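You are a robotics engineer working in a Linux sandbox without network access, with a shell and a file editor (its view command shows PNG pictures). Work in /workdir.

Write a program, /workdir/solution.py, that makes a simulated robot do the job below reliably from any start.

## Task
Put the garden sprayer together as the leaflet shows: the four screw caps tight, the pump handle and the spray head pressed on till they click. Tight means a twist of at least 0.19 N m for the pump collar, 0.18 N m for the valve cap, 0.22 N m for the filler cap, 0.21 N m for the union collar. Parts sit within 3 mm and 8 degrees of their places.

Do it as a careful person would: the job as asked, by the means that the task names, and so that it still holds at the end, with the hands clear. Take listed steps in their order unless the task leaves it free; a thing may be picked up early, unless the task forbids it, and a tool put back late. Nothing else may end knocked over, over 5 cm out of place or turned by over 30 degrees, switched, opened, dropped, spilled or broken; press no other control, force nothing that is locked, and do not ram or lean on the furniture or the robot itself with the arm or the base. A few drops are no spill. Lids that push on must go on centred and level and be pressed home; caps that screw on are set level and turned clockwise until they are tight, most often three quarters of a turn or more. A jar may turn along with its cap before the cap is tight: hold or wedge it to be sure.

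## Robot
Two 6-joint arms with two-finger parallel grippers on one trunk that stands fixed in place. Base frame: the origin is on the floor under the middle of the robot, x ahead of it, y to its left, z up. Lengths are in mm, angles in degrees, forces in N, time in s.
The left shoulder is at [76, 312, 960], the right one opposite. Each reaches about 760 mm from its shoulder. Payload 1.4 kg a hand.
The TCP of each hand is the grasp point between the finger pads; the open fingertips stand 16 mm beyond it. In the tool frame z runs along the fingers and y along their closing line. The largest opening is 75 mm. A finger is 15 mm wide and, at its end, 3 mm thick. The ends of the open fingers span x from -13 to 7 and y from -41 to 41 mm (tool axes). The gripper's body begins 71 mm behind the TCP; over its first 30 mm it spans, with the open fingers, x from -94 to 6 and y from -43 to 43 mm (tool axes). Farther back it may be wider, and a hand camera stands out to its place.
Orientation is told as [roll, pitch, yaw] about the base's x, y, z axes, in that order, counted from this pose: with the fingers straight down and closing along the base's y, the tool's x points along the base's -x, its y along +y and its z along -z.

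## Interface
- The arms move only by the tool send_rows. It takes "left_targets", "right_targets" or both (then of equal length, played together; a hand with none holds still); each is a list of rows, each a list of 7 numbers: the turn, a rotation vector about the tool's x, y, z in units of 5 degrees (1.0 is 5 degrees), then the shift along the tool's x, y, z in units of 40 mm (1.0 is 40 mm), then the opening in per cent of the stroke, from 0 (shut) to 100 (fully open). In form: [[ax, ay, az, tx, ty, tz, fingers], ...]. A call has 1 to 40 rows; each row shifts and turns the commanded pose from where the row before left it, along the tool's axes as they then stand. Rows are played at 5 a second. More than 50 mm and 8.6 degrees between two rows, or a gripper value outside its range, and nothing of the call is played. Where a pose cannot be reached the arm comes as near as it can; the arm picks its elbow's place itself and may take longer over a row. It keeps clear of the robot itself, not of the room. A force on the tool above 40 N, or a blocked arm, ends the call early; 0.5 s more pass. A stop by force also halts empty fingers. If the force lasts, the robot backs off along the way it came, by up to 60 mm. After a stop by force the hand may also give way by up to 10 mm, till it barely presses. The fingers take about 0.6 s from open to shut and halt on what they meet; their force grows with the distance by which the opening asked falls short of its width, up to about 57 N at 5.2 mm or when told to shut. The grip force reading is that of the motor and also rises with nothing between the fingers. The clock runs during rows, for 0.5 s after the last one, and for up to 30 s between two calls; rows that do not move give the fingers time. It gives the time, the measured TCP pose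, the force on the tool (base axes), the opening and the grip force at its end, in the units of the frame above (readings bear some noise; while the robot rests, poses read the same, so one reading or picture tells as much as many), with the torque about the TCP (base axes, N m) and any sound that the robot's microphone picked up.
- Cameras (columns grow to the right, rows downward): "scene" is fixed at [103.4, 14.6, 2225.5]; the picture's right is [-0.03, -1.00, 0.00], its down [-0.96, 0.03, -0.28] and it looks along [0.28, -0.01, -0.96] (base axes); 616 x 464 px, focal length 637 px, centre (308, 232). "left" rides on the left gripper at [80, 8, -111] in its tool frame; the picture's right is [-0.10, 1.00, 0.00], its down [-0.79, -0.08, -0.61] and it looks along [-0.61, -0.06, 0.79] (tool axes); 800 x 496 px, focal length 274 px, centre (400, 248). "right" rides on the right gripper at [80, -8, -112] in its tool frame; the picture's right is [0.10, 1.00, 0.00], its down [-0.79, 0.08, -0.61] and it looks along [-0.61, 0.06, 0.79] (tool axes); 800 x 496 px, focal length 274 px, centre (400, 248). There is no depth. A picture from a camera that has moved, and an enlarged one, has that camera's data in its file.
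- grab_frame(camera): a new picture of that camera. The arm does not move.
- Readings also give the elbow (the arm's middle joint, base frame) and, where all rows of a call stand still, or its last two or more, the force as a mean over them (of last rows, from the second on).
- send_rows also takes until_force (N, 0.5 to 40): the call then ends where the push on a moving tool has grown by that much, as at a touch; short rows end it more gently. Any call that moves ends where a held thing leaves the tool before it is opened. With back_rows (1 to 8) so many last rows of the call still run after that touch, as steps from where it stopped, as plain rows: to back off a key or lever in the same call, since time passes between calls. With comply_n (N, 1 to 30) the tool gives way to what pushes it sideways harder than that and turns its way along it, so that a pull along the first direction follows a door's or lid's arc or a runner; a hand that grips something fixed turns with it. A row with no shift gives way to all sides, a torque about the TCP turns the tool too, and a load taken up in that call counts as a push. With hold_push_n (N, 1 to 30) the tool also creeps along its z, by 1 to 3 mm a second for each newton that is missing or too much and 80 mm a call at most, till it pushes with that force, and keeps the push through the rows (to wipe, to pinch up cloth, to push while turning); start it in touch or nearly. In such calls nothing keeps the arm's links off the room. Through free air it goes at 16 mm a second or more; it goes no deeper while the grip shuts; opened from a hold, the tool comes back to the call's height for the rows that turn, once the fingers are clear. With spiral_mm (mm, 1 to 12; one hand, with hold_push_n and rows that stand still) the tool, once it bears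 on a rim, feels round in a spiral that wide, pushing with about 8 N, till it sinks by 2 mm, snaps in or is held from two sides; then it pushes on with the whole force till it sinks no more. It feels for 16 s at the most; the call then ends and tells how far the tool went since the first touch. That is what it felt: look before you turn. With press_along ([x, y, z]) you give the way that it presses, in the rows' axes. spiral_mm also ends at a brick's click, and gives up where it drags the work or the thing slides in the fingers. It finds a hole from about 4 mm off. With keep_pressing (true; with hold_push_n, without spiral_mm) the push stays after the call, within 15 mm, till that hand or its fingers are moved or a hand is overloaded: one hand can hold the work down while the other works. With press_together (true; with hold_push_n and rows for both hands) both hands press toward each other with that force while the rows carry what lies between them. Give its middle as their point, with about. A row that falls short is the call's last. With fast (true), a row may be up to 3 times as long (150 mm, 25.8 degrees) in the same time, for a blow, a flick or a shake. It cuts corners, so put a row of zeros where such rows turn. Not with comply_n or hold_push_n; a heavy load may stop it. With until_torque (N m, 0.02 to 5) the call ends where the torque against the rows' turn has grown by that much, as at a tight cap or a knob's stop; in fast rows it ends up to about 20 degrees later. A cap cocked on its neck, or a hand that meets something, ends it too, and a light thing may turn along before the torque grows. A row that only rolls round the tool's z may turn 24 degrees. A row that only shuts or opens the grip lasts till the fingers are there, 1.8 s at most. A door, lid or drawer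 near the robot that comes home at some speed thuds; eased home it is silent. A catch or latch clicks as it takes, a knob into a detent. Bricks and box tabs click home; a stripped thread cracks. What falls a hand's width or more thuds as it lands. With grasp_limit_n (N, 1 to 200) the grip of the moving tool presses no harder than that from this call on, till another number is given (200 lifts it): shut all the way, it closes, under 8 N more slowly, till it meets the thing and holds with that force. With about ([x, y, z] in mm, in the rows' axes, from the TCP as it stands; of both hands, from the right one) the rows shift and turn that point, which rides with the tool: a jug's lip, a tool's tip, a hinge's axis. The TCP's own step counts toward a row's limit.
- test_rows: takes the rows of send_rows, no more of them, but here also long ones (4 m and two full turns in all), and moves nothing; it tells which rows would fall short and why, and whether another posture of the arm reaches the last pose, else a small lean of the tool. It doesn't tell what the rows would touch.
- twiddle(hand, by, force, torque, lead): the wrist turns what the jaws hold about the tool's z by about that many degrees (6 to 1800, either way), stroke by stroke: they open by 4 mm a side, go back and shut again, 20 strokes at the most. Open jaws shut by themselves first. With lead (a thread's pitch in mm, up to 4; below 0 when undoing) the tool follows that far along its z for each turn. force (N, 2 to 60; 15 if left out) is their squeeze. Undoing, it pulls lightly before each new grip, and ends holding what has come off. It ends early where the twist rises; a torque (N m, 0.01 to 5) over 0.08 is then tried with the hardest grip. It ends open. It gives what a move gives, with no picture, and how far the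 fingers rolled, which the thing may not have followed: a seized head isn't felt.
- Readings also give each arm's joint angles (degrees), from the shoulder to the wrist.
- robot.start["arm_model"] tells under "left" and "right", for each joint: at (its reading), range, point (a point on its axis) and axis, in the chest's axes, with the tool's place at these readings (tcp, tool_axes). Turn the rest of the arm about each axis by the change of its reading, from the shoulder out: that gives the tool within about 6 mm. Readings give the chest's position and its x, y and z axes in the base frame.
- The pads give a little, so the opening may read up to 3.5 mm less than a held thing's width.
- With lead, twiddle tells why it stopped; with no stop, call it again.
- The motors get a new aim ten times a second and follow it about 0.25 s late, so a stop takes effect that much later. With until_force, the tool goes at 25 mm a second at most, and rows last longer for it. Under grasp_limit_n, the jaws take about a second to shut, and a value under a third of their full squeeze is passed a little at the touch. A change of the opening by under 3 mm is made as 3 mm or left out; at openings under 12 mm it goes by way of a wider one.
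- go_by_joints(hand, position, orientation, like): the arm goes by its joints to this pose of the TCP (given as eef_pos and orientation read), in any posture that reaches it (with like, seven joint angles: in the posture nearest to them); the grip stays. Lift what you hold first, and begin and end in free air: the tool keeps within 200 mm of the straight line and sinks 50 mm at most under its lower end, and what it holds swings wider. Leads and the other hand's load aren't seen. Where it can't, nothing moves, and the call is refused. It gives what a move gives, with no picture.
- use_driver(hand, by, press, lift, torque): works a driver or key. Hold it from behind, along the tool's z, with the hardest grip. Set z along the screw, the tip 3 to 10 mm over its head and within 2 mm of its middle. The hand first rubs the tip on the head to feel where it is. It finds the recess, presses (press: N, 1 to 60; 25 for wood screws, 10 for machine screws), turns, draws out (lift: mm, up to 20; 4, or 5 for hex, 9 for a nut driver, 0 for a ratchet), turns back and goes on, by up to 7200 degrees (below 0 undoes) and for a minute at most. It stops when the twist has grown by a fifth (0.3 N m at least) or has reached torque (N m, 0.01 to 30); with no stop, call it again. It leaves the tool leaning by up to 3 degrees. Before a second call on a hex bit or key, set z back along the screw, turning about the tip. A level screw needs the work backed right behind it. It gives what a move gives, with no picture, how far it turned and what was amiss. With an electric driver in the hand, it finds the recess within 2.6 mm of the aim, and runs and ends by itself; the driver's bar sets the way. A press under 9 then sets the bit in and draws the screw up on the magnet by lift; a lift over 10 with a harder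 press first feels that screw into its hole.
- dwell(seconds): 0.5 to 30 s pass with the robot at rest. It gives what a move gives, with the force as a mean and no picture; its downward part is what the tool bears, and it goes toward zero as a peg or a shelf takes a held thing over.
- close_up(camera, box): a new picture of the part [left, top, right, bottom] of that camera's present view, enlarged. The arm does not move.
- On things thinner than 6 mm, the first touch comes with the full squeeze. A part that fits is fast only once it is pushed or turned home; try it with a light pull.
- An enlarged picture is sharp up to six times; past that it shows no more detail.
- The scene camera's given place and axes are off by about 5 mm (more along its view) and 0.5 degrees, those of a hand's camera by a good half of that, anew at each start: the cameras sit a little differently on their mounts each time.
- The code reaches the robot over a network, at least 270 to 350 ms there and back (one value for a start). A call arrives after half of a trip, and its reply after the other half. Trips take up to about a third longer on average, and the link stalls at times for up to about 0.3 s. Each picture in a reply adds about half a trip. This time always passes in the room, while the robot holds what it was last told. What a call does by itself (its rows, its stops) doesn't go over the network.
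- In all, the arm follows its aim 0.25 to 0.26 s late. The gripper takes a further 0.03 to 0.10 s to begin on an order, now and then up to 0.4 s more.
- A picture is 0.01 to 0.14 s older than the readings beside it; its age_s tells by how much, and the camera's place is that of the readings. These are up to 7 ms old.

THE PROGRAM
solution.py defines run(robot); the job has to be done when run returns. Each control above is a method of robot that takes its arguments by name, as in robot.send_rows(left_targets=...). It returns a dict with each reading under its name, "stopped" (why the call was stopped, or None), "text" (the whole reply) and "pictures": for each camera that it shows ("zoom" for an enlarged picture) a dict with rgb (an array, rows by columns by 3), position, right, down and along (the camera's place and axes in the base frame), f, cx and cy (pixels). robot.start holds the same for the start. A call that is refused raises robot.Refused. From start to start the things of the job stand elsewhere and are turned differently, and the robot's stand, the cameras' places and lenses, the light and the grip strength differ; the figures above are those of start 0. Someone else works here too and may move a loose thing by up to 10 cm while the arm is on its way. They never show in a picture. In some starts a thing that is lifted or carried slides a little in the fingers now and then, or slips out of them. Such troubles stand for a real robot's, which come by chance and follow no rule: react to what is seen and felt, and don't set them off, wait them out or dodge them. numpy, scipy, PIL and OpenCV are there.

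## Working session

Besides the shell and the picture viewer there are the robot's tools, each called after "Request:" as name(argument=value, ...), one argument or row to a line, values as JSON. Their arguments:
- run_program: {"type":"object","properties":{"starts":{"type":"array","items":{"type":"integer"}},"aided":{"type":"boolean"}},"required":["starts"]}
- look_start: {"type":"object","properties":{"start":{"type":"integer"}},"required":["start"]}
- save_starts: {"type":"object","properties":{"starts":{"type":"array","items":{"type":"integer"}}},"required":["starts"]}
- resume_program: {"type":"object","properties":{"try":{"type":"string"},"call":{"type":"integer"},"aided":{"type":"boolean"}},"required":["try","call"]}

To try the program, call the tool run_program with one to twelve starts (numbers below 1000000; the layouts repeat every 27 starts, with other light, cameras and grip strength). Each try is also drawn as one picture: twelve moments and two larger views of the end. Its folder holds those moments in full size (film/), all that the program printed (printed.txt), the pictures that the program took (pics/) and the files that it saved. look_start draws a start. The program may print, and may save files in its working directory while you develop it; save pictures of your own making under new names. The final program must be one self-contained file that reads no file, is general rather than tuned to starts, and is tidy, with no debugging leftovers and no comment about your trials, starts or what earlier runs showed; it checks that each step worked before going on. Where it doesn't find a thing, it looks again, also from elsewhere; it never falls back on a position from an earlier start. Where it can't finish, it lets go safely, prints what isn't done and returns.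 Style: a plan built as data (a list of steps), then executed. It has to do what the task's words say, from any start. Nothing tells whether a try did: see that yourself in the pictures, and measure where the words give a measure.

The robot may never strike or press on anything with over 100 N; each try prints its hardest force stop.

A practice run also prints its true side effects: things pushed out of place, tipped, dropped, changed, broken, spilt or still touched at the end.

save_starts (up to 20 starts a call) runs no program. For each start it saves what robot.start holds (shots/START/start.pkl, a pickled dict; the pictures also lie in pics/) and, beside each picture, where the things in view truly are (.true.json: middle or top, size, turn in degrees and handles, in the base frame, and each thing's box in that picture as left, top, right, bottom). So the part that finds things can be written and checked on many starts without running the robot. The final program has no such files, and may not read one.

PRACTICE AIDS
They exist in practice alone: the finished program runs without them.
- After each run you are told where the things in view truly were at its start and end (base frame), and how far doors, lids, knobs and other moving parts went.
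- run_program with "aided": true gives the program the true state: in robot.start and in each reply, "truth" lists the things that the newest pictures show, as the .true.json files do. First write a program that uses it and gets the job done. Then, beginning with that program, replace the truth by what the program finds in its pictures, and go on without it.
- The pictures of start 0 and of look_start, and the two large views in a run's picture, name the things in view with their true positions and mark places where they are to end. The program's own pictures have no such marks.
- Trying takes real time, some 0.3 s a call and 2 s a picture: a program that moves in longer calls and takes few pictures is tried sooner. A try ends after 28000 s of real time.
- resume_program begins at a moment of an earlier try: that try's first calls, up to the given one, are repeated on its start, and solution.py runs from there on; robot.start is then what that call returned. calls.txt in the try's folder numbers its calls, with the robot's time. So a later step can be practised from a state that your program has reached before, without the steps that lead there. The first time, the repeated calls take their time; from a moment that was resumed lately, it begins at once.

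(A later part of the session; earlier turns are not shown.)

```bash
cd /workdir; cat src/h_cell.py
```

```text
from g_arm import *
from scipy.spatial.distance import cdist
from hooks import log, draw  #D

# --------------------------------------------------------------------------------------
# The workcell: both arms at the bench, the room that they have, and what they see
# --------------------------------------------------------------------------------------


def search(views, things, ways, members, others=(), count=4000):
    """Finds things from far off. The members (the views, or the things) move in the given ways."""
    random = np.random.default_rng(0)
    cameras_move = views[0] in members
    edges = [[Edges(view, thing, list(things) + list(others), 14 if cameras_move else 9)
              for thing in things if thing.crisp] for view in views]
    edges = [(view, group) for view, group in zip(views, edges) if sum(map(len, group))]
    centre = members[0].pose[:3, 3]
    guesses = random.normal(size=(count, ways.shape[1])) * 1.1
    for blur, keep, jitter in ((7, 60, 0.25), (3.5, 20, 0.1), (2, 2, 0)):
        moves = moves_of((-1 if cameras_move else 1) * guesses @ ways.T, centre)
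        scores = sum(likeness(view, group, moves, blur) / len(edges) for view, group in edges)
        best = guesses[np.argsort(0.002 * np.sum(guesses ** 2, 1) - scores)[:keep]]
        guesses = np.vstack([best] + [best + jitter * random.normal(size=best.shape) * random.random((keep, 1))
                                      for _ in range(1500 // keep)])
    move = moves_of(best[:1] @ ways.T, centre)[0]
    for member in members:
        member.pose = move @ member.pose


def settle_part(views, part, ways, others):
    """Fits a part from where it is expected and, if it may be far off, from where a search puts it."""
    moves = ways[:3] + np.cross(ways[3:].T, apply(part.pose, part.skin[::20])[:, None]).transpose(0, 2, 1)
    reach = 2.5 * np.linalg.norm(moves, ord=2, axis=(1, 2)).max()
    starts, found = [part.pose], []
    if reach > 4:
        search(views, [part], ways, [part], others, 3000)
        starts.append(part.pose)
    for part.pose in starts:
        fit = Fit(views, [part], [([part], ways * min(1.0, 4 / reach))], (min(reach, 3.5), 1.5), others)
        found.append((fit.support()[0] - 0.02 * len(found), part.pose))
    part.pose = max(found, key=lambda each: each[0])[1]


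def find_bench(robot):
    """Where the tank stands in the base frame, from the scene camera."""
    picture = robot.start["pictures"]["scene"]
    for _ in range(3):
        best = 0.0, None
        for x, y in ((x, y) for y in (-70, 60, -200, 190) for x in (540, 440, 640)):
            things = make_bench()
            view = View(picture, shifted(camera_pose(picture), [-x, -y, 0]))
            search([view], things, twists(view.eye, [40, 50, 0], 0), [view])
            fit = Fit([view], things, [([view], twists(view.eye, 10, 0.5))], (12, 6), step=4)
            best = max(best, (fit.support()[0], view), key=lambda found: found[0])
            if best[0] > 0.7:
                break
        if best[0] > 0.35:
            centre = np.array([0, 0, TANK_TOP])
            return (apply(camera_pose(picture) @ inv(best[1].pose), centre) - centre) * [1, 1, 0]
        picture = robot.grab_frame(camera="scene")["pictures"]["scene"]
    raise Trouble("the sprayer's bench isn't in sight")


class Cell:
    APART = 30.0

    def __init__(self, robot):
        origin = find_bench(robot)
        self.bench = make_bench()
        self.surroundings = make_surroundings(origin)
        self.parts = {name: Part(name) for name in OUTLINES}
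        self.arms = [Arm(robot, side, origin) for side in ("left", "right")]
        self.unseen = Thing("unseen", [block((-260, 200), (-480, 480), (TABLE, 905))], crisp=False)
        self.random, self.wary, self.knocks = np.random.default_rng(1), True, 0

    def other(self, arm):
        return self.arms[arm is self.arms[0]]

    def things(self, *without):
        return self.bench + [p for p in self.parts.values() if p.state != "lost" and p not in without]

    # ---- room to move

    def clearance(self, arm, postures, opening=None, load=None, without=(), alone=False, enough=25.0, doubt=0.0):
        """The room that an arm has in each of the postures, with a load (part, pose in the hand)."""
        postures = np.atleast_2d(postures)
        balls = arm.balls(postures, arm.opening if opening is None else opening, doubt)
        if load:
            skin = apply(load[1], load[0].skin[::1 + len(load[0].skin) // 150])
            tools = arm.tools(postures)
            skin = skin @ np.swapaxes(tools[:, :3, :3], 1, 2) + tools[:, None, :3, 3]
            balls = np.concatenate([np.pad(skin, ((0, 0), (0, 0), (0, 1))), balls], 1)
            without = (*without, load[0])
        centres, radii = balls[..., :3].reshape(-1, 3), balls[..., 3].ravel()
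        room = radii + enough
        unseen = [self.unseen] * self.wary
        for thing in self.things(*without) + unseen:
            room = np.minimum(room, thing.distance(centres, radii + enough))
        hand = np.tile(np.arange(balls.shape[1]) < balls.shape[1] - 11, len(balls))
        room[hand] = np.minimum(room[hand], self.surroundings.distance(centres[hand], radii[hand] + enough))
        room = room - radii
        if not alone:
            other = self.other(arm)
            theirs = other.balls(other.angles[None], other.opening)[0]
            near = np.nonzero(cdist(centres, theirs[-60:, :3]).min(1) < 190)[0]
            apart = (cdist(centres[near], theirs[:, :3]) - theirs[:, 3]).min(1) - radii[near]
            room[near] = np.minimum(room[near], apart - self.APART)
        return room.reshape(len(postures), -1).min(1)

    def between(self, arm, a, b, pace):
        """Postures from a to b along a straight line of the joints, pace mm apart at the most."""
        tools = arm.chain.tool(np.linspace(a, b, 9))
        length = sum(max(distance, 3 * turn) for distance, turn in map(gap, tools, tools[1:]))
        return np.linspace(a, b, 2 + int(length / pace))[1:]

    def route(self, arm, goal, margin):
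        """Corners of a way through free air to a posture, or None."""
        load = (arm.load, arm.in_hand) if arm.load else None
        ends = np.array([arm.angles, goal])
        at_ends = self.clearance(arm, ends, load=load, enough=margin + 1)

        def free(a, b):
            way = self.between(arm, a, b, 12.0)
            away = np.abs(way[:, None] - ends).max(2)
            needed = np.minimum(margin, np.min(at_ends - 1 + 0.8 * away, axis=1))
            return all((self.clearance(arm, way[i::3], load=load, enough=margin + 1) >= needed[i::3]).all()
                       for i in range(min(3, len(way))))

        if free(*ends):
            return [goal]
        trees = [[[ends[0]]], [[goal]]]
        low, high = arm.chain.limits[:, 0] + 6, arm.chain.limits[:, 1] - 6
        low[2] = 12
        for attempt in range(400):
            grown, facing = trees[attempt % 2], trees[1 - attempt % 2]
            stem = grown[self.random.integers(len(grown))] if attempt > 20 else grown[0]
            shift = self.random.normal(size=3) * 40 + UP * self.random.uniform(0, 120)
            tip = arm.posture(shifted(arm.tools(stem[-1]), shift))
            tip += self.random.random() * (ends[1 - attempt % 2] - tip) * 0.4 * (attempt % 4 > 1)
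            tip = np.clip(tip + self.random.normal(size=6) * min(attempt, 60) / 4, low, high)
            if not free(stem[-1], tip):
                continue
            grown.append(stem + [tip])
            for branch in sorted(facing, key=lambda way: np.abs(way[-1] - tip).max())[:2]:
                if free(tip, branch[-1]):
                    corners = (grown[-1] + branch[::-1])[::-1 if attempt % 2 else 1]
                    for i in range(len(corners) - 2, 0, -1):
                        if free(corners[i - 1], corners[i + 1]):
                            del corners[i]
                    return corners[1:]
        return None

    def travel(self, arm, tool, margin=15.0, opening=None):
        """Moves an arm through free air to a pose; the fingers go to the opening at its end."""
        arm.nudge = np.eye(4)
        for _ in range(3):
            if arm.adrift:
                arm.resync()
            corners = self.route(arm, arm.posture(tool), margin)
            if corners is None:
                raise Trouble(f"the {arm.side} arm has no free way")
            postures = []
            for a, b in zip([arm.angles] + corners, corners):
                count = len(self.between(arm, a, b, 18.0 if arm.load else 26.0)) + 1
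                shares = (1 - np.cos(np.linspace(0, np.pi, count + 1)[1:])) / 2
                postures += list(a + shares[:, None] * (b - a)) + [b]
            openings = [arm.asked] * (len(postures) - 1) + [arm.asked if opening is None else opening] * 2
            stopped = arm.play(postures + [None], openings)
            log("travel", arm.side, len(corners), len(postures), np.round(gap(arm.tool, tool), 2), stopped)  #D
            if not stopped and gap(arm.tool, tool)[0] < 10:
                return
            if "force on the tool" in str(stopped):
                self.knocks += 1
                break
        raise Trouble(f"the {arm.side} arm doesn't get where it should")

    def park(self, arm):
        """Takes an arm out of the way, to above its own base."""
        home = np.array([15.0 if arm.side == "left" else -15.0, -5, 100, 60, 0, 0])
        if np.abs(arm.angles - home).max() > 10:
            self.travel(arm, arm.tools(home))

    # ---- seeing

    def viewpoint(self, arm, target, cost, room=25.0, keep_off=None, sights=None, raised=0.42):
        """A tool pose from which the arm's camera sees the target, with the least cost.

        The cost is a function of the directions of sight, the distances and the postures.
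        """
        count, random = 3000, self.random
        bearing, dip = random.uniform(-np.pi, np.pi, count), np.radians(random.uniform(5, 85, count))
        sight = np.column_stack([np.cos(dip) * np.cos(bearing), np.cos(dip) * np.sin(bearing), -np.sin(dip)])
        side = np.column_stack([-np.sin(bearing), np.cos(bearing), 0 * dip])
        cameras = np.stack([side, np.cross(sight, side), sight], -1)
        cameras = (cameras @ rot(np.outer(random.uniform(-0.9, 0.9, count), UP))
                   @ rot(np.column_stack([random.uniform(-0.12, 0.12, count) - raised, random.uniform(-0.3, 0.3, count), 0 * dip])))
        distance = random.uniform(220, 400, count)
        tools = np.tile(np.eye(4), (count, 1, 1))
        tools[:, :3, :3], tools[:, :3, 3] = cameras, target - sight * distance[:, None]
        tools = tools @ inv(arm.mount)
        postures, slack = arm.postures(tools)
        costs = cost(sight, distance, postures) + np.abs(postures - arm.angles).max(1) / 300
        sights = np.array([target]) if sights is None else sights
        hiding = self.things() + self.other(arm).blinds() if keep_off is None else keep_off[1]
        best = 0.0, None
        for batch in np.array_split([i for i in np.argsort(costs) if slack[i] > 8][:400], 20):
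            if not len(batch):
                break
            for i in batch[self.clearance(arm, postures[batch], alone=keep_off is not None, enough=room + 1) > room]:
                if keep_off and self.nearest(arm, postures[i], keep_off[0]) < room + self.APART:
                    continue
                eye = (tools[i] @ arm.mount)[:3, 3]
                near = sights + (12 if keep_off is None else 2) * unit(eye - sights)
                seen = 1 - np.any([thing.hides(eye, near) for thing in hiding], axis=0).mean()
                best = max(best, (seen - costs[i] / 4 + 100, tools[i]), key=lambda found: found[0])
                if best[0] >= 101 - costs[i] / 4:
                    return best[1]
        if best[1] is None:
            raise Trouble(f"the {arm.side} arm has no place to look from")
        return best[1]

    def nearest(self, arm, posture, balls):
        mine = arm.balls(posture[None], arm.opening)[0]
        return (cdist(mine[:, :3], balls[:, :3]) - balls[:, 3] - mine[:, 3:]).min()

    def landmarks(self):
        return self.bench + [p for p in self.parts.values() if p.state == "fitted" and p.known]

    def fit(self, views, freedoms, reaches, sought=()):
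        """Fits to the landmarks, which have some play, and to the sought things."""
        marks = [thing for thing in self.landmarks() if thing not in sought]
        poses = [thing.pose for thing in marks]
        plays = [([t for t in self.bench if t.name not in ("tank", "necks")], twists(UP * BOARD, [0.7, 0.7, 0], [0, 0, 0.3]))]
        plays += [([part], part.play()) for part in marks[len(self.bench):]]
        shown = marks + list(sought)
        fit = Fit(views, shown, freedoms + plays, reaches, [t for t in self.things() if t not in shown])
        for thing, before in zip(marks, poses):
            thing.pose = before
        return fit

    def orient(self, arm):
        """Finds where an arm is by a whole picture, if that shows enough of the bench."""
        view = arm.look(others=self.other(arm).blinds())
        ways, expected = arm.calibration.doubt(arm.angles), view.pose
        fit = self.fit([view], [([view], ways)], (8, 3, 1.5))
        if fit.support()[0] < 0.55 and fit.support()[1] > 60:
            view.pose = expected
            ways = np.hstack([ways, twists(view.eye, 5, 0.7)])
            search([view], self.bench, ways, [view])
            fit = self.fit([view], [([view], arm.calibration.doubt(arm.angles) * 2)], (6, 3, 1.5))
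        if fit.support()[0] < 0.45 and fit.support()[1] > 200:
            fit = self.find_moved_bench(arm, view) or fit
        log("  orient", arm.side, fit.support(), gap(expected, view.pose), "tank", fit.support(self.bench[0]), fit.support(self.bench[1]))  #D
        draw(fit)  #D
        if fit.support()[0] > 0.45:
            arm.calibration.learn(arm.angles, view.pose, fit.knowledge(view))
            arm.locate(view.pose)

    def find_moved_bench(self, arm, view):
        """Looks in a view for the board having slid on the table. Tells the fit if it has."""
        expected = view.pose = arm.calibration.camera(arm.angles)
        slides, ways = twists(0 * UP, [40, 40, 0], [0, 0, 6]), arm.calibration.doubt(arm.angles)
        search([view], self.bench, slides, [view], count=12000)
        self.fit([view], [([view], np.hstack([slides / 8, ways]))], (8, 4))
        fit = self.fit([view], [([view], ways * 2)], (3, 1.5))
        move = expected @ inv(view.pose)
        move = pose(move[:3, 3] * [1, 1, 0], rot(rotvec(move[:3, :3]) * UP))
        log("  BENCH?", fit.support(), move[:3, 3], gap(move, np.eye(4)))  #D
        if fit.support()[0] < 0.6 or fit.support()[1] < 200:
            return None
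        if np.linalg.norm(move[:3, 3]) > 10:
            print("The board has moved.")
            for each in self.arms:
                each.calibration.follow(move)
                each.locate(each.calibration.camera(each.angles))
            for thing in [self.surroundings] + [p for p in self.parts.values() if apply(p.pose, p.skin)[:, 2].min() < BOARD - 5]:
                thing.pose = inv(move) @ thing.pose
        return fit

    def observe(self, shots, sought):
        """Takes pictures and finds the cameras in them, then each sought part, then all at once.

        A shot is an arm, a point and the field round it; a sought part comes with its ways.
        """
        arms = [arm for arm, _, _ in shots]
        views = [arm.look(point, field, self.other(arm).blinds()) for arm, point, field in shots]
        cameras = [([view] + [arm.load] * bool(arm.load), twists(view.eye, 0.7, 0.15)) for arm, view in zip(arms, views)]
        self.fit(views, cameras, (2.5, 1.2))
        for part, ways in sought:
            settle_part(views, part, ways, self.things(part))
        fit = self.fit(views, cameras + [([part], ways) for part, ways in sought], (1.2, 0.8), [p for p, _ in sought])
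        for arm, view in zip(arms, views):
            place = arm.load and arm.load.pose
            arm.locate(view.pose)
            if arm.load:
                arm.hold(place)
        draw(fit)  #D
        return fit

    def calibrate(self, arm):
        """Finds the camera on the hand by the fingers, and the arm at the bench by a few views."""
        middle, seen, views = np.array([20.0, 0, 830]), [], []
        for attempt in range(9):
            def cost(sight, distance, postures):
                novelty = sum(np.exp(-np.sum((postures - old)[:, 3:] ** 2, 1) / 2500) for old in seen)
                return novelty + np.abs(sight[:, 2] + 0.75) + np.abs(distance - 330) / 300 + np.maximum(0.4 - sight[:, 0], 0)
            room = 25 if seen else 45
            self.travel(arm, self.viewpoint(arm, middle, cost, room), room - 5, STROKE)
            if not arm.calibration.mount_sights:
                self.find_fingers(arm)
            view = arm.look(middle, 420, self.other(arm).blinds())
            ways = arm.calibration.doubt(arm.angles)
            search([view], self.bench, ways, [view])
            Fit([view], self.bench, [([view], ways / 2)], (8, 4))
            fit = Fit([view], self.bench, [([view], ways)], (2, 1.2))
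            log("calibrate", arm.side, fit.support(), np.round(gap(view.pose, arm.camera), 2))  #D
            draw(fit)  #D
            if fit.support()[0] > 0.5:
                arm.calibration.learn(arm.angles, view.pose, fit.knowledge(view))
                seen.append(arm.angles)
                views.append(view)
            if len(seen) >= 3 and arm.calibration.mount_sights:
                log(arm.calibration.values)  #D
                return views
        raise Trouble(f"the {arm.side} hand's camera doesn't find the bench")

    def scan(self, arm, target, field, earlier):
        """A view of a place on the bench, from elsewhere than the earlier views."""
        def cost(sight, distance, postures):
            sameness = sum(np.exp(12 * (sight @ unit(target - view.eye) - 1)) for view in earlier)
            return sameness / 1.5 + np.abs(sight[:, 2] + 0.82) + np.abs(distance - 290) / 300
        self.travel(arm, self.viewpoint(arm, target, cost, raised=0.25), opening=STROKE)
        self.orient(arm)
        return arm.look(target, field, self.other(arm).blinds())

    def find_fingers(self, arm):
        view = arm.look(apply(arm.tool, [0, 0, -15]), 110)
        view.blinds, fingers = [], finger_outline(arm.opening)
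        for shift in [np.zeros(3), *(4 * self.random.normal(size=(20, 3)))]:
            view.pose = shifted(arm.calibration.given_mount, shift)
            fit = Fit([view], [fingers], [([view], twists(view.eye, 3.0, 0.3))], (7, 3, 1.5, 0.8), step=3)
            log("fingers", fit.support(), view.eye - arm.calibration.given_mount[:3, 3])  #D
            if fit.support()[0] > 0.85:
                knowledge, scatter = fit.knowledge(view), np.array([0.7] * 3 + [0.005] * 3) ** 2
                arm.calibration.learn_mount(view.pose, np.linalg.solve(np.eye(6) + knowledge * scatter, knowledge))
                arm.mount = view.pose
                return
```

```bash
cd /workdir; cat src/f_shapes.py; cat src/j_grasp.py
```

```text
from e_calib import *

# --------------------------------------------------------------------------------------
# The bench, in its own frame
# --------------------------------------------------------------------------------------

TABLE, BOARD, TANK_TOP = 750.0, 762.0, 837.7
BOARD_X, BOARD_Y = (-214.6, 300.0), (-319.7, 319.7)
NECKS = {"pump": (0.0, 0.0), "valve": (42.0, 76.0), "filler": (-30.0, 76.0), "union": (0.0, -76.0)}
STANDS = {"rod": (60.0, 195.0, BOARD), "barrel": (60.0, 265.0, BOARD), "dip tube": (60.0, -190.0, BOARD)}


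def block(xs, ys, zs, rounding=0.0):
    return Hull(box(xs, ys, zs, rounding))


def post(x, y, radius, low, high):
    return Lathe([(0, low), (radius, low), (radius, high), (0, high)], pose([x, y, 0]))


def bored_block(xs, ys, top, holes):
    """A block on the board that stands for one with holes, given as (x, y, radius)."""
    rims = [[(x + r * np.cos(a), y + r * np.sin(a), top) for a in (turn, turn + np.pi / 8)]
            for x, y, r in holes for turn in np.arange(16) * np.pi / 8]
    return [block(xs, ys, (BOARD, top)), Lines(rims, UP, CREASE)]


def neck(name, radius, top, inside):
    outline = [(inside[-1][0], 832), (radius, 832), (radius, top - 1.2), (radius - 1.2, top)]
    return Lathe(outline + [(r, top - depth) for r, depth in inside], pose([*NECKS[name], 0]))


def make_bench():
    lean = np.radians(30.0)
    sheet = pose([104.5, -0.25, 766.1], np.column_stack(
        [[0, -1, 0], [np.sin(lean), 0, np.cos(lean)], [-np.cos(lean), 0, np.sin(lean)]]))
    rows = (8.7, 95.6, 183.4, 270.5)
    frames = ([[(u, rows[0], 0), (u, rows[3], 0)] for u in (-201, -101, 201)]
              + [[(u, rows[1], 0), (u, rows[3], 0)] for u in (0, 101)]
              + [[(50.5, rows[0], 0), (50.5, rows[1], 0)]]
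              + [[(-201, v, 0), (201, v, 0)] for v in rows])
    prop = [(x, y, z) for y in (-205, 205) for x, z in ((112, BOARD), (330, BOARD), (256, 1022))]
    return [
        Thing("tank", [block((-70, 70), (-105, 105), (BOARD, TANK_TOP), 9.0)]),
        Thing("necks", [neck("pump", 23.3, 855, [(21, 0), (21, 3), (16.85, 3)]),
                        neck("valve", 11.5, 855, [(9.2, 0), (8.1, 1.1)]),
                        neck("filler", 17.5, 853, [(15, 0), (13.8, 1.2)]),
                        neck("union", 11.5, 855, [(7.05, 0), (5.55, 1.5)])]),
        Thing("leaflet", [block((-210.1, 210.1), (1.6, 301.6), (-0.5, 0)), Lines(frames, UP, PRINTED)], sheet),
        Thing("stands", bored_block((32.2, 87.8), (171, 292.7), 779.9, [(60, 195, 13.3), (60, 265, 17)])
              + [block((42.4, 77.6), (-266.8, -173.6), (BOARD, 771.5)),
                 block((47.4, 72.6), (-202.6, -177.6), (771.5, 796))]),
        Thing("cleats", [block((side * 71, side * 84.8), (-69.7, 69.7), (BOARD, 785.6)) for side in (1, -1)]
              + [block((-39.8, 39.8), (side * 106, side * 120), (BOARD, 785.6)) for side in (1, -1)]),
        Thing("pegs", [block((-165, -135), (93, 123), (BOARD, 772)),
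                       post(-149.6, 58.5, 3, BOARD, 773), post(-47, -205, 3, BOARD, 773)], crisp=False),
        Thing("board", [block(BOARD_X, BOARD_Y, (TABLE, BOARD))]),
        Thing("table", [block((-400, 500), (-900, 900), (600, TABLE))], crisp=False),
        Thing("prop", [Hull(prop)], crisp=False),
    ]


def make_surroundings(bench):
    """Room to keep out of: the robot's stand, and what lies on the tables beside the board."""
    return Thing("surroundings", [block((-400 - bench[0], 170 - bench[0]), (-900, 900), (0, 905)),
                                  block((-400, 500), (500, 900), (TABLE, 830)),
                                  block((-400, 500), (-900, -500), (TABLE, 800)),
                                  block((0, 500), (-900, -520), (TABLE, 1080))], crisp=False)


# --------------------------------------------------------------------------------------
# The sprayer's parts. Each has its origin at its foot and its z up, as it is when fitted.
# --------------------------------------------------------------------------------------


def cap_outline(radius, height, inner, hole, chamfer=1.2):
    return [(inner, 0), (radius, 0), (radius, height - chamfer), (radius - chamfer, height),
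            (hole, height), (hole, height - 4), (inner, height - 4)]


OUTLINES = {
    "sieve": [(0, 0), (11.1, 0), (13.1, 2), (13.1, 34.3), (17.1, 34.3), (17.1, 43), (10.2, 43), (10.2, 4), (0, 4)],
    "seal": [(16.9, 0), (20.3, 0), (20.3, 12), (16.9, 12)],
    "pin": [(0, 0), (7.5, 0), (7.5, 6), (3, 6), (3, 47.1), (2.1, 48), (0, 48)],
    "dip tube": [(0, 0), (4, 0), (5, 1), (5, 86.2), (11, 86.2), (11, 99), (7.6, 99), (6.4, 97.8), (6.4, 88), (0, 88)],
    "spring": [(4.3, 0), (6.2, 0), (6.2, 19.7), (4.3, 19.7)],
    "barrel": [(0, 0), (14, 0), (16.2, 2.2), (16.2, 84.2), (22.9, 84.2), (22.9, 92.8), (14.4, 92.8), (13, 91.4),
               (13, 5), (0, 5)],
    "riser": [(0, 0), (5, 0), (6, 1), (6, 10.2), (10.6, 10.2), (10.6, 13.2), (9.8, 14), (5.5, 14), (5.5, 61),
              (4.3, 62.2), (0, 62.2)],
    "rod": [(0, 0), (11.3, 0), (12.4, 1.1), (12.4, 10), (4.9, 10), (4.9, 139), (3.9, 140), (0, 140)],
    "bush": [(5.4, 0), (12.45, 0), (12.45, 8.3), (18.9, 8.3), (18.9, 17), (5.4, 17)],
    "filler cap": cap_outline(21.95, 24.1, 18.2, 0, 1.4),
    "valve cap": cap_outline(15.9, 26.1, 12.2, 3.5, 1.0),
    "union collar": cap_outline(16.45, 32.4, 12.2, 6.2, 1.0),
    "pump collar": cap_outline(28.85, 43, 24.2, 7.4),
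    "handle": [(0, 18), (5.2, 18), (5.2, 1.5), (6.7, 0), (11.95, 0), (11.95, 16.8), (19.6, 16.8), (21.95, 19.1),
               (21.95, 26.1), (17.95, 30.1), (0, 30.1)],
    "head": [(0, 20), (5.8, 20), (5.8, 1.5), (7.3, 0), (13, 0), (13, 39), (10, 42.1), (0, 42.1)],
}
NOZZLE = [(0, 8), (6.05, 8), (6.05, 50.2), (7.9, 50.2), (7.9, 61.1), (5, 64.1), (0, 64.1)]
NOZZLE_PLACE = axis_pose([0, 0, 29.1], [1, 0, 0])


COLOURS = {"sieve": "blue", "seal": "black", "pin": "red", "dip tube": "white", "spring": "steel",
           "barrel": "white", "riser": "brass", "rod": "grey", "bush": "yellow", "filler cap": "black",
           "valve cap": "red", "union collar": "green", "pump collar": "green", "handle": "black",
           "head": "orange"}


def resting_turns(points, symmetric):
    """The turns with which a body of such points lies still on a level top."""
    count = 181 if symmetric else 3000
    polar = np.linspace(0, np.pi, count) if symmetric else np.arccos(np.linspace(1, -1, count))
    bearing = np.arange(count) * (0 if symmetric else 2.39996)
    downs = np.column_stack([np.sin(polar) * np.cos(bearing), np.sin(polar) * np.sin(bearing), -np.cos(polar)])
    heights = ((points - points.mean(0)) @ downs.T).max(0)
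    lowest = [down for down, height in zip(downs, heights) if height <= heights[downs @ down > 0.99].min()]
    if all(abs(down[2]) > 0.2 for down in lowest):
        lowest.append(np.array([1.0, 0, 0]))
    return [axis_pose([0, 0, 0], -down)[:3, :3].T for down in lowest]


def spread_out(points, count):
    """Some of the points, far from each other."""
    chosen, far = [], np.full(len(points), np.inf)
    for _ in range(count):
        chosen.append(points[np.argmax(far)])
        far = np.minimum(far, np.linalg.norm(points - chosen[-1], axis=1))
    return np.array(chosen)


class Part(Thing):
    """A part of the sprayer. Its state is "lost", "loose", "held" or "fitted"."""

    def __init__(self, name):
        solids = [Lathe(OUTLINES[name])]
        self.round = name != "head"
        super().__init__(name, solids if self.round else solids + [Lathe(NOZZLE, NOZZLE_PLACE)])
        self.state, self.home, self.clear_height = "lost", None, None
        self.placed = self.known = self.trusted = self.amiss = self.threaded = self.clicked = self.fast = False
        self.reversible, self.soft = name in ("seal", "spring"), name == "seal"
        self.pale = COLOURS[name] == "white"
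        self.height, self.radius = solids[0].high, solids[0].radius
        self.skin = np.concatenate([solid.surface(4.0) for solid in self.solids])
        self.middle = (self.skin.min(0) + self.skin.max(0)) / 2
        self.size = np.linalg.norm(self.skin - self.middle, axis=1).max()
        self.rests, self.outposts = resting_turns(self.skin, self.round), spread_out(self.skin, 48)

    def lose(self):
        self.state, self.known = "lost", False

    def near_home(self):
        return np.linalg.norm((self.pose - self.home)[:2, 3]) < 25

    def laid(self, turn, spot):
        """The pose with this turn in which it lies on a level top, with its middle over a spot."""
        place = pose(spot - turn @ self.middle, turn)
        return shifted(place, UP * (spot[2] - apply(place, self.skin)[:, 2].min()))

    def reversed(self, place):
        """The pose in which it lies end for end."""
        return place @ pose(UP * self.height, np.diag([1.0, -1, -1]))

    def play(self):
        """The ways in which it may sit off its place when it is fitted."""
        return twists(self.pose[:3, 3], [0.6, 0.6, 0.3], [0.6, 0.6, 0])

    @property
    def crispness(self):
        """The share of its outline that a picture of it bears out at the least."""
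        return 0.35 if self.name == "spring" else 0.42 if self.soft and self.state == "held" else 0.52

    @property
    def centre(self):
        return apply(self.pose, self.middle)

    @property
    def axis(self):
        return self.pose[:3, 2]


# --------------------------------------------------------------------------------------
# The hand, in the tool's frame
# --------------------------------------------------------------------------------------

STROKE = 75.0


def finger_section(z):
    """The back and front x of a finger at a height, and its inner and outer y from the pad."""
    back = np.interp(-z, [-16, -13, 20, 38, 50, 66], [-6, -7, -40, -62, -88, -96])
    return back, 8.0, max(0.0, -z / 25), np.interp(-z, [-16, 15, 56], [2.8, 6.5, 24.5])


def finger_balls():
    balls = []
    for z in (14.6, 11, 7, 2, -4, -11, -19, -28, -39, -52):
        back, front, inner, outer = finger_section(z)
        radius = (outer - inner) / 2
        count = 2 + int((front - back - 2 * radius) / max(4.5, 1.5 * radius))
        balls += [(x, inner + radius, z, radius) for x in np.linspace(back + radius, front - radius, count)]
    balls += [(7, finger_section(z)[3] - 2, z, 2.5) for z in range(-28, -68, -6)]
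    return np.array(balls + [(x, 14, -65, 11) for x in (-86, -65, -44, -23, -2)])


FINGER_BALLS = finger_balls()
PALM_BALLS = np.array([(x, y, -79, 14) for x in np.linspace(-84, -4, 5) for y in np.linspace(-31, 31, 4)]
                      + [(3, y, z, 6) for y in (-38, 38) for z in (-74, -85)]
                      + [(-44, 0, z, 32) for z in (-108, -135, -162, -188)] + [(-84, 0, -100, 22)]
                      + [(x, 0, -124, 12) for x in (0, 20, 40, 60)] + [(85, 0, -122, 25)], float)


def hand_balls(opening):
    """Balls (x, y, z, radius) that fill the hand."""
    finger = FINGER_BALLS + [0, opening / 2, 0, 0]
    return np.vstack([finger, finger * [1, -1, 1, 1], PALM_BALLS])


def hand_solids(opening):
    def piece(side, heights):
        return Hull([(x, side * (opening / 2 + y), z) for z in heights
                     for x in finger_section(z)[:2] for y in finger_section(z)[2:]])
    return ([piece(side, heights) for side in (1, -1) for heights in ((13.5, -15), (-15, -38), (-38, -56, -72))]
            + [block((-96, 9), (-44, 44), (-90, -65)), post(-44, 0, 31, -200, -88), block((0, 100), (-18, 18), (-140, -116))])


def finger_outline(opening):
    """The fingers' edges that the hand's own camera sees against the background."""
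    lines = [[(7.7, 2.15, 9.8), (8.4, 5.97, -14.2)], [(8.5, 9.23, -23.2), (9.7, 20.73, -53.2)],
             [(6.7, 0.2, 12.8), (6.7, 2.0, 12.8)]]
    if opening > 50:
        lines.append([(-8.3, -0.33, 9.8), (-45.3, 2.49, -26.2)])
    lines = np.array(lines) + [0, opening / 2, 0]
    return Thing("fingers", [Lines(np.vstack([lines, lines * [1, -1, 1]]), [1, 0, 0], OUTLINE)])
from i_find import *
from functools import cached_property, lru_cache

# --------------------------------------------------------------------------------------
# Choosing grasps
# --------------------------------------------------------------------------------------

# The cylinders by which a part may be held: radius, lower and upper end.
GRIPS = {
    "sieve": [(17.1, 34.3, 43), (13.1, 2, 34)], "seal": [(20.3, 0, 12)], "pin": [(3, 6, 47)],
    "dip tube": [(11, 86.8, 99), (5, 20, 84)], "spring": [(6.2, 0, 19.7)],
    "barrel": [(22.9, 84.2, 92.8), (16.2, 2.2, 84)], "riser": [(5.5, 14, 61)], "rod": [(4.9, 95, 139), (4.9, 12, 95)],
    "bush": [(18.9, 8.3, 17)], "filler cap": [(21.95, 0, 22.7)], "valve cap": [(15.9, 0, 25)],
    "union collar": [(16.45, 0, 31.4)], "pump collar": [(28.85, 0, 41.8)], "handle": [(21.95, 19.1, 26.1)],
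    "head": [(13, 0, 39)],
}
NOZZLE_GRIP = (6.05, 15, 50)
TILTS = (-90, -75, -60, -45, -30, -15, 0, 10, 20, 28, 35, 42, 50, 60, 70, 80, 90)
YAWS = np.arange(0, 360, 10.0)
# How far a hand rises for each mm that it draws back along its fingers.
LIFTS = (0.6, 0.0, 10.0)


def spun(degrees):
    """Turns about z, as an array of poses."""
    poses = np.tile(np.eye(4), (np.size(degrees), 1, 1))
    poses[:, :3, :3] = rot(np.outer(np.radians(degrees), UP))
    return poses


def pose_shifts(shifts):
    """What must be added to poses to shift them."""
    added = np.zeros(np.shape(shifts)[:-1] + (4, 4))
    added[..., :3, 3] = shifts
    return added


def placed_balls(balls, tools):
    """The centres of balls that ride on each of the tools."""
    return balls[:, :3] @ np.swapaxes(tools[:, :3, :3], 1, 2) + tools[:, None, :3, 3]


class Grasp:
    """Poses of the tool on a part that differ only by their turn round the cylinder that is held."""

    def __init__(self, part, zone, cylinder, tilt, height, depth):
        radius, low, high = cylinder
        axes = tool_axes(0, tilt)
        self.part, self.zone, self.first = part, zone, pose(UP * height - depth * axes[:, 2], axes)
        self.width, self.point = 2 * radius, apply(zone, UP * height)
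        self.lean = angle_between(self.zone[:3, :3] @ axes[:, 2], -UP) if zone[2, 2] > 0.9 else 180.0
        line = np.arange(low, high, 0.5) - height
        x, z = line * axes[2, 0], depth + line * axes[2, 2]
        pad = (z < 15) & (z > -12) & (x < 7) & (x > np.minimum(z - 21, -6))
        self.touch = 0.5 * pad.sum()
        hidden_foot = (radius < 8) * max(11 - height - line[pad].min(initial=0), 0)
        self.cost = 6 / max(min(self.touch, 16), 0.1) + abs(tilt - 28) / 100 + (depth - 8) / 20 + hidden_foot / 15
        self.label = (zone[2, 2].round(), radius, tilt, round(height, 1), depth, self.touch)  #D

    @cached_property
    def tools(self):
        return self.zone @ spun(YAWS) @ self.first

    @cached_property
    def fits(self):
        """For each turn, whether the shut hand meets nothing else of the part."""
        balls = hand_balls(self.width)
        centres = placed_balls(balls, self.tools[:1] if self.part.round else self.tools)
        rooms = self.part.distance(apply(self.part.pose, centres.reshape(-1, 3)), np.tile(balls[:, 3], len(centres)))
        return np.resize((rooms.reshape(len(centres), -1) - balls[:, 3]).min(1) > -0.5, len(YAWS))


@lru_cache(maxsize=None)
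def grasps_of(part):
    zones = [(np.eye(4), cylinder) for cylinder in GRIPS[part.name]] + [(NOZZLE_PLACE, NOZZLE_GRIP)] * (not part.round)
    if not part.reversible:
        zones += [(zone @ pose(UP * (low + high), np.diag([1.0, -1, -1])), (radius, low, high))
                  for zone, (radius, low, high) in zones]
    grasps = []
    for zone, (radius, low, high) in zones:
        heights = high + np.array([5, 3.5, 2, 0, -2, -4, -7, -11, -16, -24, -32])
        grasps += [Grasp(part, zone, (radius, low, high), tilt, height, depth) for tilt in TILTS
                   for height in heights[heights > low + 2]
                   for depth in ((8, 11, 13.5, 16) if abs(tilt) >= 45 and radius < 14 else (8,))]
    return sorted((grasp for grasp in grasps if grasp.touch >= 4.5), key=lambda grasp: grasp.cost)


# How an arm takes a part or leaves it: the way back leads to free air, and the hand has room to
# turn clockwise by the sweep.
Stop = namedtuple("Stop", "cost arm site tool opening back sweep")


def cheapest(stops):
    return min(filter(None, stops), key=lambda stop: stop.cost, default=None)


class Site:
    """A pose in which a part rests, and from which it can be lifted straight up by the rise.

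    The hand needs more room there, by the share of doubt of each mm from its fingertips, and less
    by the leeway.
    """

    def __init__(self, cell, part, place, rise, cost=0.0, doubt=0.0, leeway=0.0):
        self.cell, self.part, self.place, self.rise, self.cost = cell, part, place, rise, cost
        self.doubt, self.leeway, self.known = doubt, leeway, {}

    def stops(self, arm, grasp):
        """The Stop, or None, for each turn of a grasp."""
        if (arm, grasp) not in self.known:
            before, self.part.pose = self.part.pose, self.place
            self.known[arm, grasp] = self.find_stops(arm, grasp)
            self.part.pose = before
        return self.known[arm, grasp]

    def room(self, arm, tools, shift, opening, without=()):
        postures, slack = arm.postures(tools + pose_shifts(shift))
        rooms = self.cell.clearance(arm, postures, opening, None, without, True, 14.0, self.doubt)
        return np.where(slack > 3, rooms + self.leeway, -1)

    def dimness(self, arm, tools, point):
        """How far other things come into the hand camera's line of sight to a point, or it faces away from the landmarks."""
        eyes = (tools @ arm.mount)[:, :3, 3]
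        line = (eyes + np.linspace(0.2, 0.8, 8)[:, None, None] * (point - eyes)).reshape(-1, 3)
        rooms = np.min([thing.distance(line, 10.0) for thing in self.cell.things(self.part)], axis=0)
        facing = np.sum(unit(point - eyes) * unit([100, 0, TANK_TOP] - eyes), 1)
        return np.clip(1 - rooms.reshape(-1, len(tools)).min(0) / 10, 0, 1) + np.clip(0.6 - facing, 0, 0.5)

    def find_stops(self, arm, grasp):
        tools, stops, balls = self.place @ grasp.tools, [None] * len(YAWS), hand_balls(grasp.width)
        centres = placed_balls(balls, tools)
        floor = np.where((centres[..., 0] > BOARD_X[0]) & (np.abs(centres[..., 1]) < BOARD_Y[1]), BOARD, TABLE)
        left = (tools[:, 2, 2] < 0.3) & ((centres[..., 2] - balls[:, 3] - floor).min(1) > 1 - self.leeway)
        if not left.any():
            return stops
        postures, slack = arm.postures(tools)
        slack = np.minimum(slack, arm.postures(shifted(tools, UP * self.rise))[1])
        left &= slack > 7
        rooms, own = np.zeros(len(tools)), [self.part]
        if left.any():
            rooms[left] = self.room(arm, tools[left], np.zeros(3), grasp.width, own)
        if not (rooms > 1).any():
            return stops
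        rooms, dimness = rooms * grasp.fits, self.dimness(arm, tools, apply(self.place, grasp.point))
        for play in (6.0, 3.5):
            opening, near = min(grasp.width + 2 * play, STROKE), rooms * [stop is None for stop in stops]
            for share, without in ((0, ()), (0.4, own), (1, own)):
                left = near > 1
                if left.any():
                    near[left] = np.minimum(near[left], self.room(arm, tools[left], UP * self.rise * share, opening, without))
            for lift in LIFTS:
                backs, least = 45 * unit(lift * UP - tools[:, :3, 2]), near * [stop is None for stop in stops]
                for share in (0.12, 0.3, 0.5, 0.75, 1):
                    left, far = least > 1, np.zeros(len(tools))
                    if left.any():
                        far[left] = self.room(arm, tools[left], backs[left] * share, opening)
                    least = np.minimum(least, far)
                for i in np.nonzero((least > 1) & (far > 3))[0]:
                    cost = (0.8 / min(least[i], 4) + 3 / min(slack[i], 25) + 1 / min(far[i], 12) + 0.6 / play
                            + max(75 - postures[i, 2], 0) / 70 + abs(postures[i, 4]) / 300 + abs(postures[i, 5]) / 600)
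                    stops[i] = Stop(cost + 0.6 * dimness[i] + self.cost, arm, self, tools[i], opening, backs[i], 0.0)
        return stops


def strokes(stops):
    """Stops from which the hand can go on clockwise through the stops of the next turns."""
    for first, stop in enumerate(stops):
        run = []
        while len(run) < 13 and stops[first - len(run)]:
            run.append(stops[first - len(run)])
            if len(run) > 3:
                cost = np.mean([s.cost for s in run]) / 2 + max(s.cost for s in run) / 2 + 4 / (len(run) - 1)
                yield stop._replace(cost=cost, opening=min(s.opening for s in run), sweep=YAWS[len(run) - 1])


class Planner:
    """Its plans are a grasp and a stop at each of some sites."""

    LEAST_COST = 0.55

    def __init__(self, cell, ground):
        self.cell, self.ground = cell, ground

    def best(self, part, routes, most_lean=180.0, stroking=False):
        """The best plan that leads through the sites of one of the routes, or None.

        The most lean is that of the tool from the part's axis.
        """
        best = np.inf, None
        for grasp in grasps_of(part):
            for arm, sites in ((arm, sites) for sites in routes for arm in self.cell.arms):
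                if (grasp.cost + sum(self.LEAST_COST + site.cost for site in sites) > best[0]
                        or grasp.lean > most_lean or not all(any(s.stops(arm, grasp)) for s in sites)):
                    continue
                stops = [site.stops(arm, grasp) for site in sites]
                stops = [strokes(stops[0])] if stroking else stops
                for choice in [list(map(cheapest, stops))] if part.round else zip(*stops):
                    cost = grasp.cost + sum(stop.cost for stop in choice) if all(choice) else np.inf
                    if cost < best[0]:
                        best = cost, (grasp, *choice)
        return best[1]

    def starts(self, part, leeway):
        """The sites that stand for a loose part's pose."""
        for rise in (28, 45, 60, 80, 105):
            skin = apply(part.pose, part.skin) + UP * (rise - 10)
            if all(thing.distance(skin, 3.0).min() > 2 for thing in self.cell.things(part)):
                break
        places = [part.pose] + [part.reversed(part.pose)] * part.reversible
        return [Site(self.cell, part, place, rise, leeway=leeway) for place in places]

    def rests(self, part, turns=None, lift=0.0):
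        """Sites at which a part can be laid down, upright or on its side, at the board's most open spots."""
        points = self.ground.points[::7]
        x, y, z = points.T
        points = points[(z == BOARD) & (x > BOARD_X[0] + 50) & (x < -40) & (np.abs(y) < BOARD_Y[1] - 50)]
        rooms = np.min([thing.distance(points + 9 * UP, 90.0) for thing in self.cell.things(part)
                        if thing.name not in ("board", "table")], axis=0)
        spots = [points[np.argmax(rooms * (side * points[:, 1] > 60))] for side in (1, -1)]
        sites = []
        for rest in turns or [turn for turn in part.rests if -0.2 < turn[2, 2] < 0.5 or turn[2, 2] > 0.99]:
            headings = YAWS[:1] if part.round and abs(rest[2, 2]) > 0.99 else YAWS[::3]
            sites += [Site(self.cell, part, part.laid(turn[:3, :3] @ rest, spot + UP * lift), 28)
                      for spot in spots for turn in spun(headings)]
        return [site for site in sites if all(
            thing.distance(apply(site.place, part.outposts) + 4 * UP, 3.0).min() > 2 for thing in self.cell.things(part))]

    def put_down(self, arm):
        """A stop at which an arm can let go of what it holds, on the board or as near above it as may be."""
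        part, grasp = arm.load, arm.grasp
        held = int(np.argmin([gap(tool, inv(arm.in_hand))[1] for tool in grasp.tools]))
        for lift in (0, 12, 30, 60):
            for turns in (None, part.rests + [part.pose[:3, :3]]):
                stops = [site.stops(arm, grasp) for site in self.rests(part, turns, lift)]
                stop = cheapest(cheapest(each) if part.round else each[held] for each in stops)
                if stop:
                    return stop
        raise Trouble(f"there is no place for the {part.name}")

    def staging(self, part, starts, goals):
        """A plan that lays a part down so that it can be taken to a goal or, failing that, otherwise."""
        stray = []
        for rest in self.rests(part):
            plan = self.best(part, [(start, rest) for start in starts])
            if plan and self.best(part, [(goal, rest) for goal in goals]):
                return plan
            stray += [plan] * bool(plan)
        return stray[self.cell.random.integers(len(stray))] if stray else None
```

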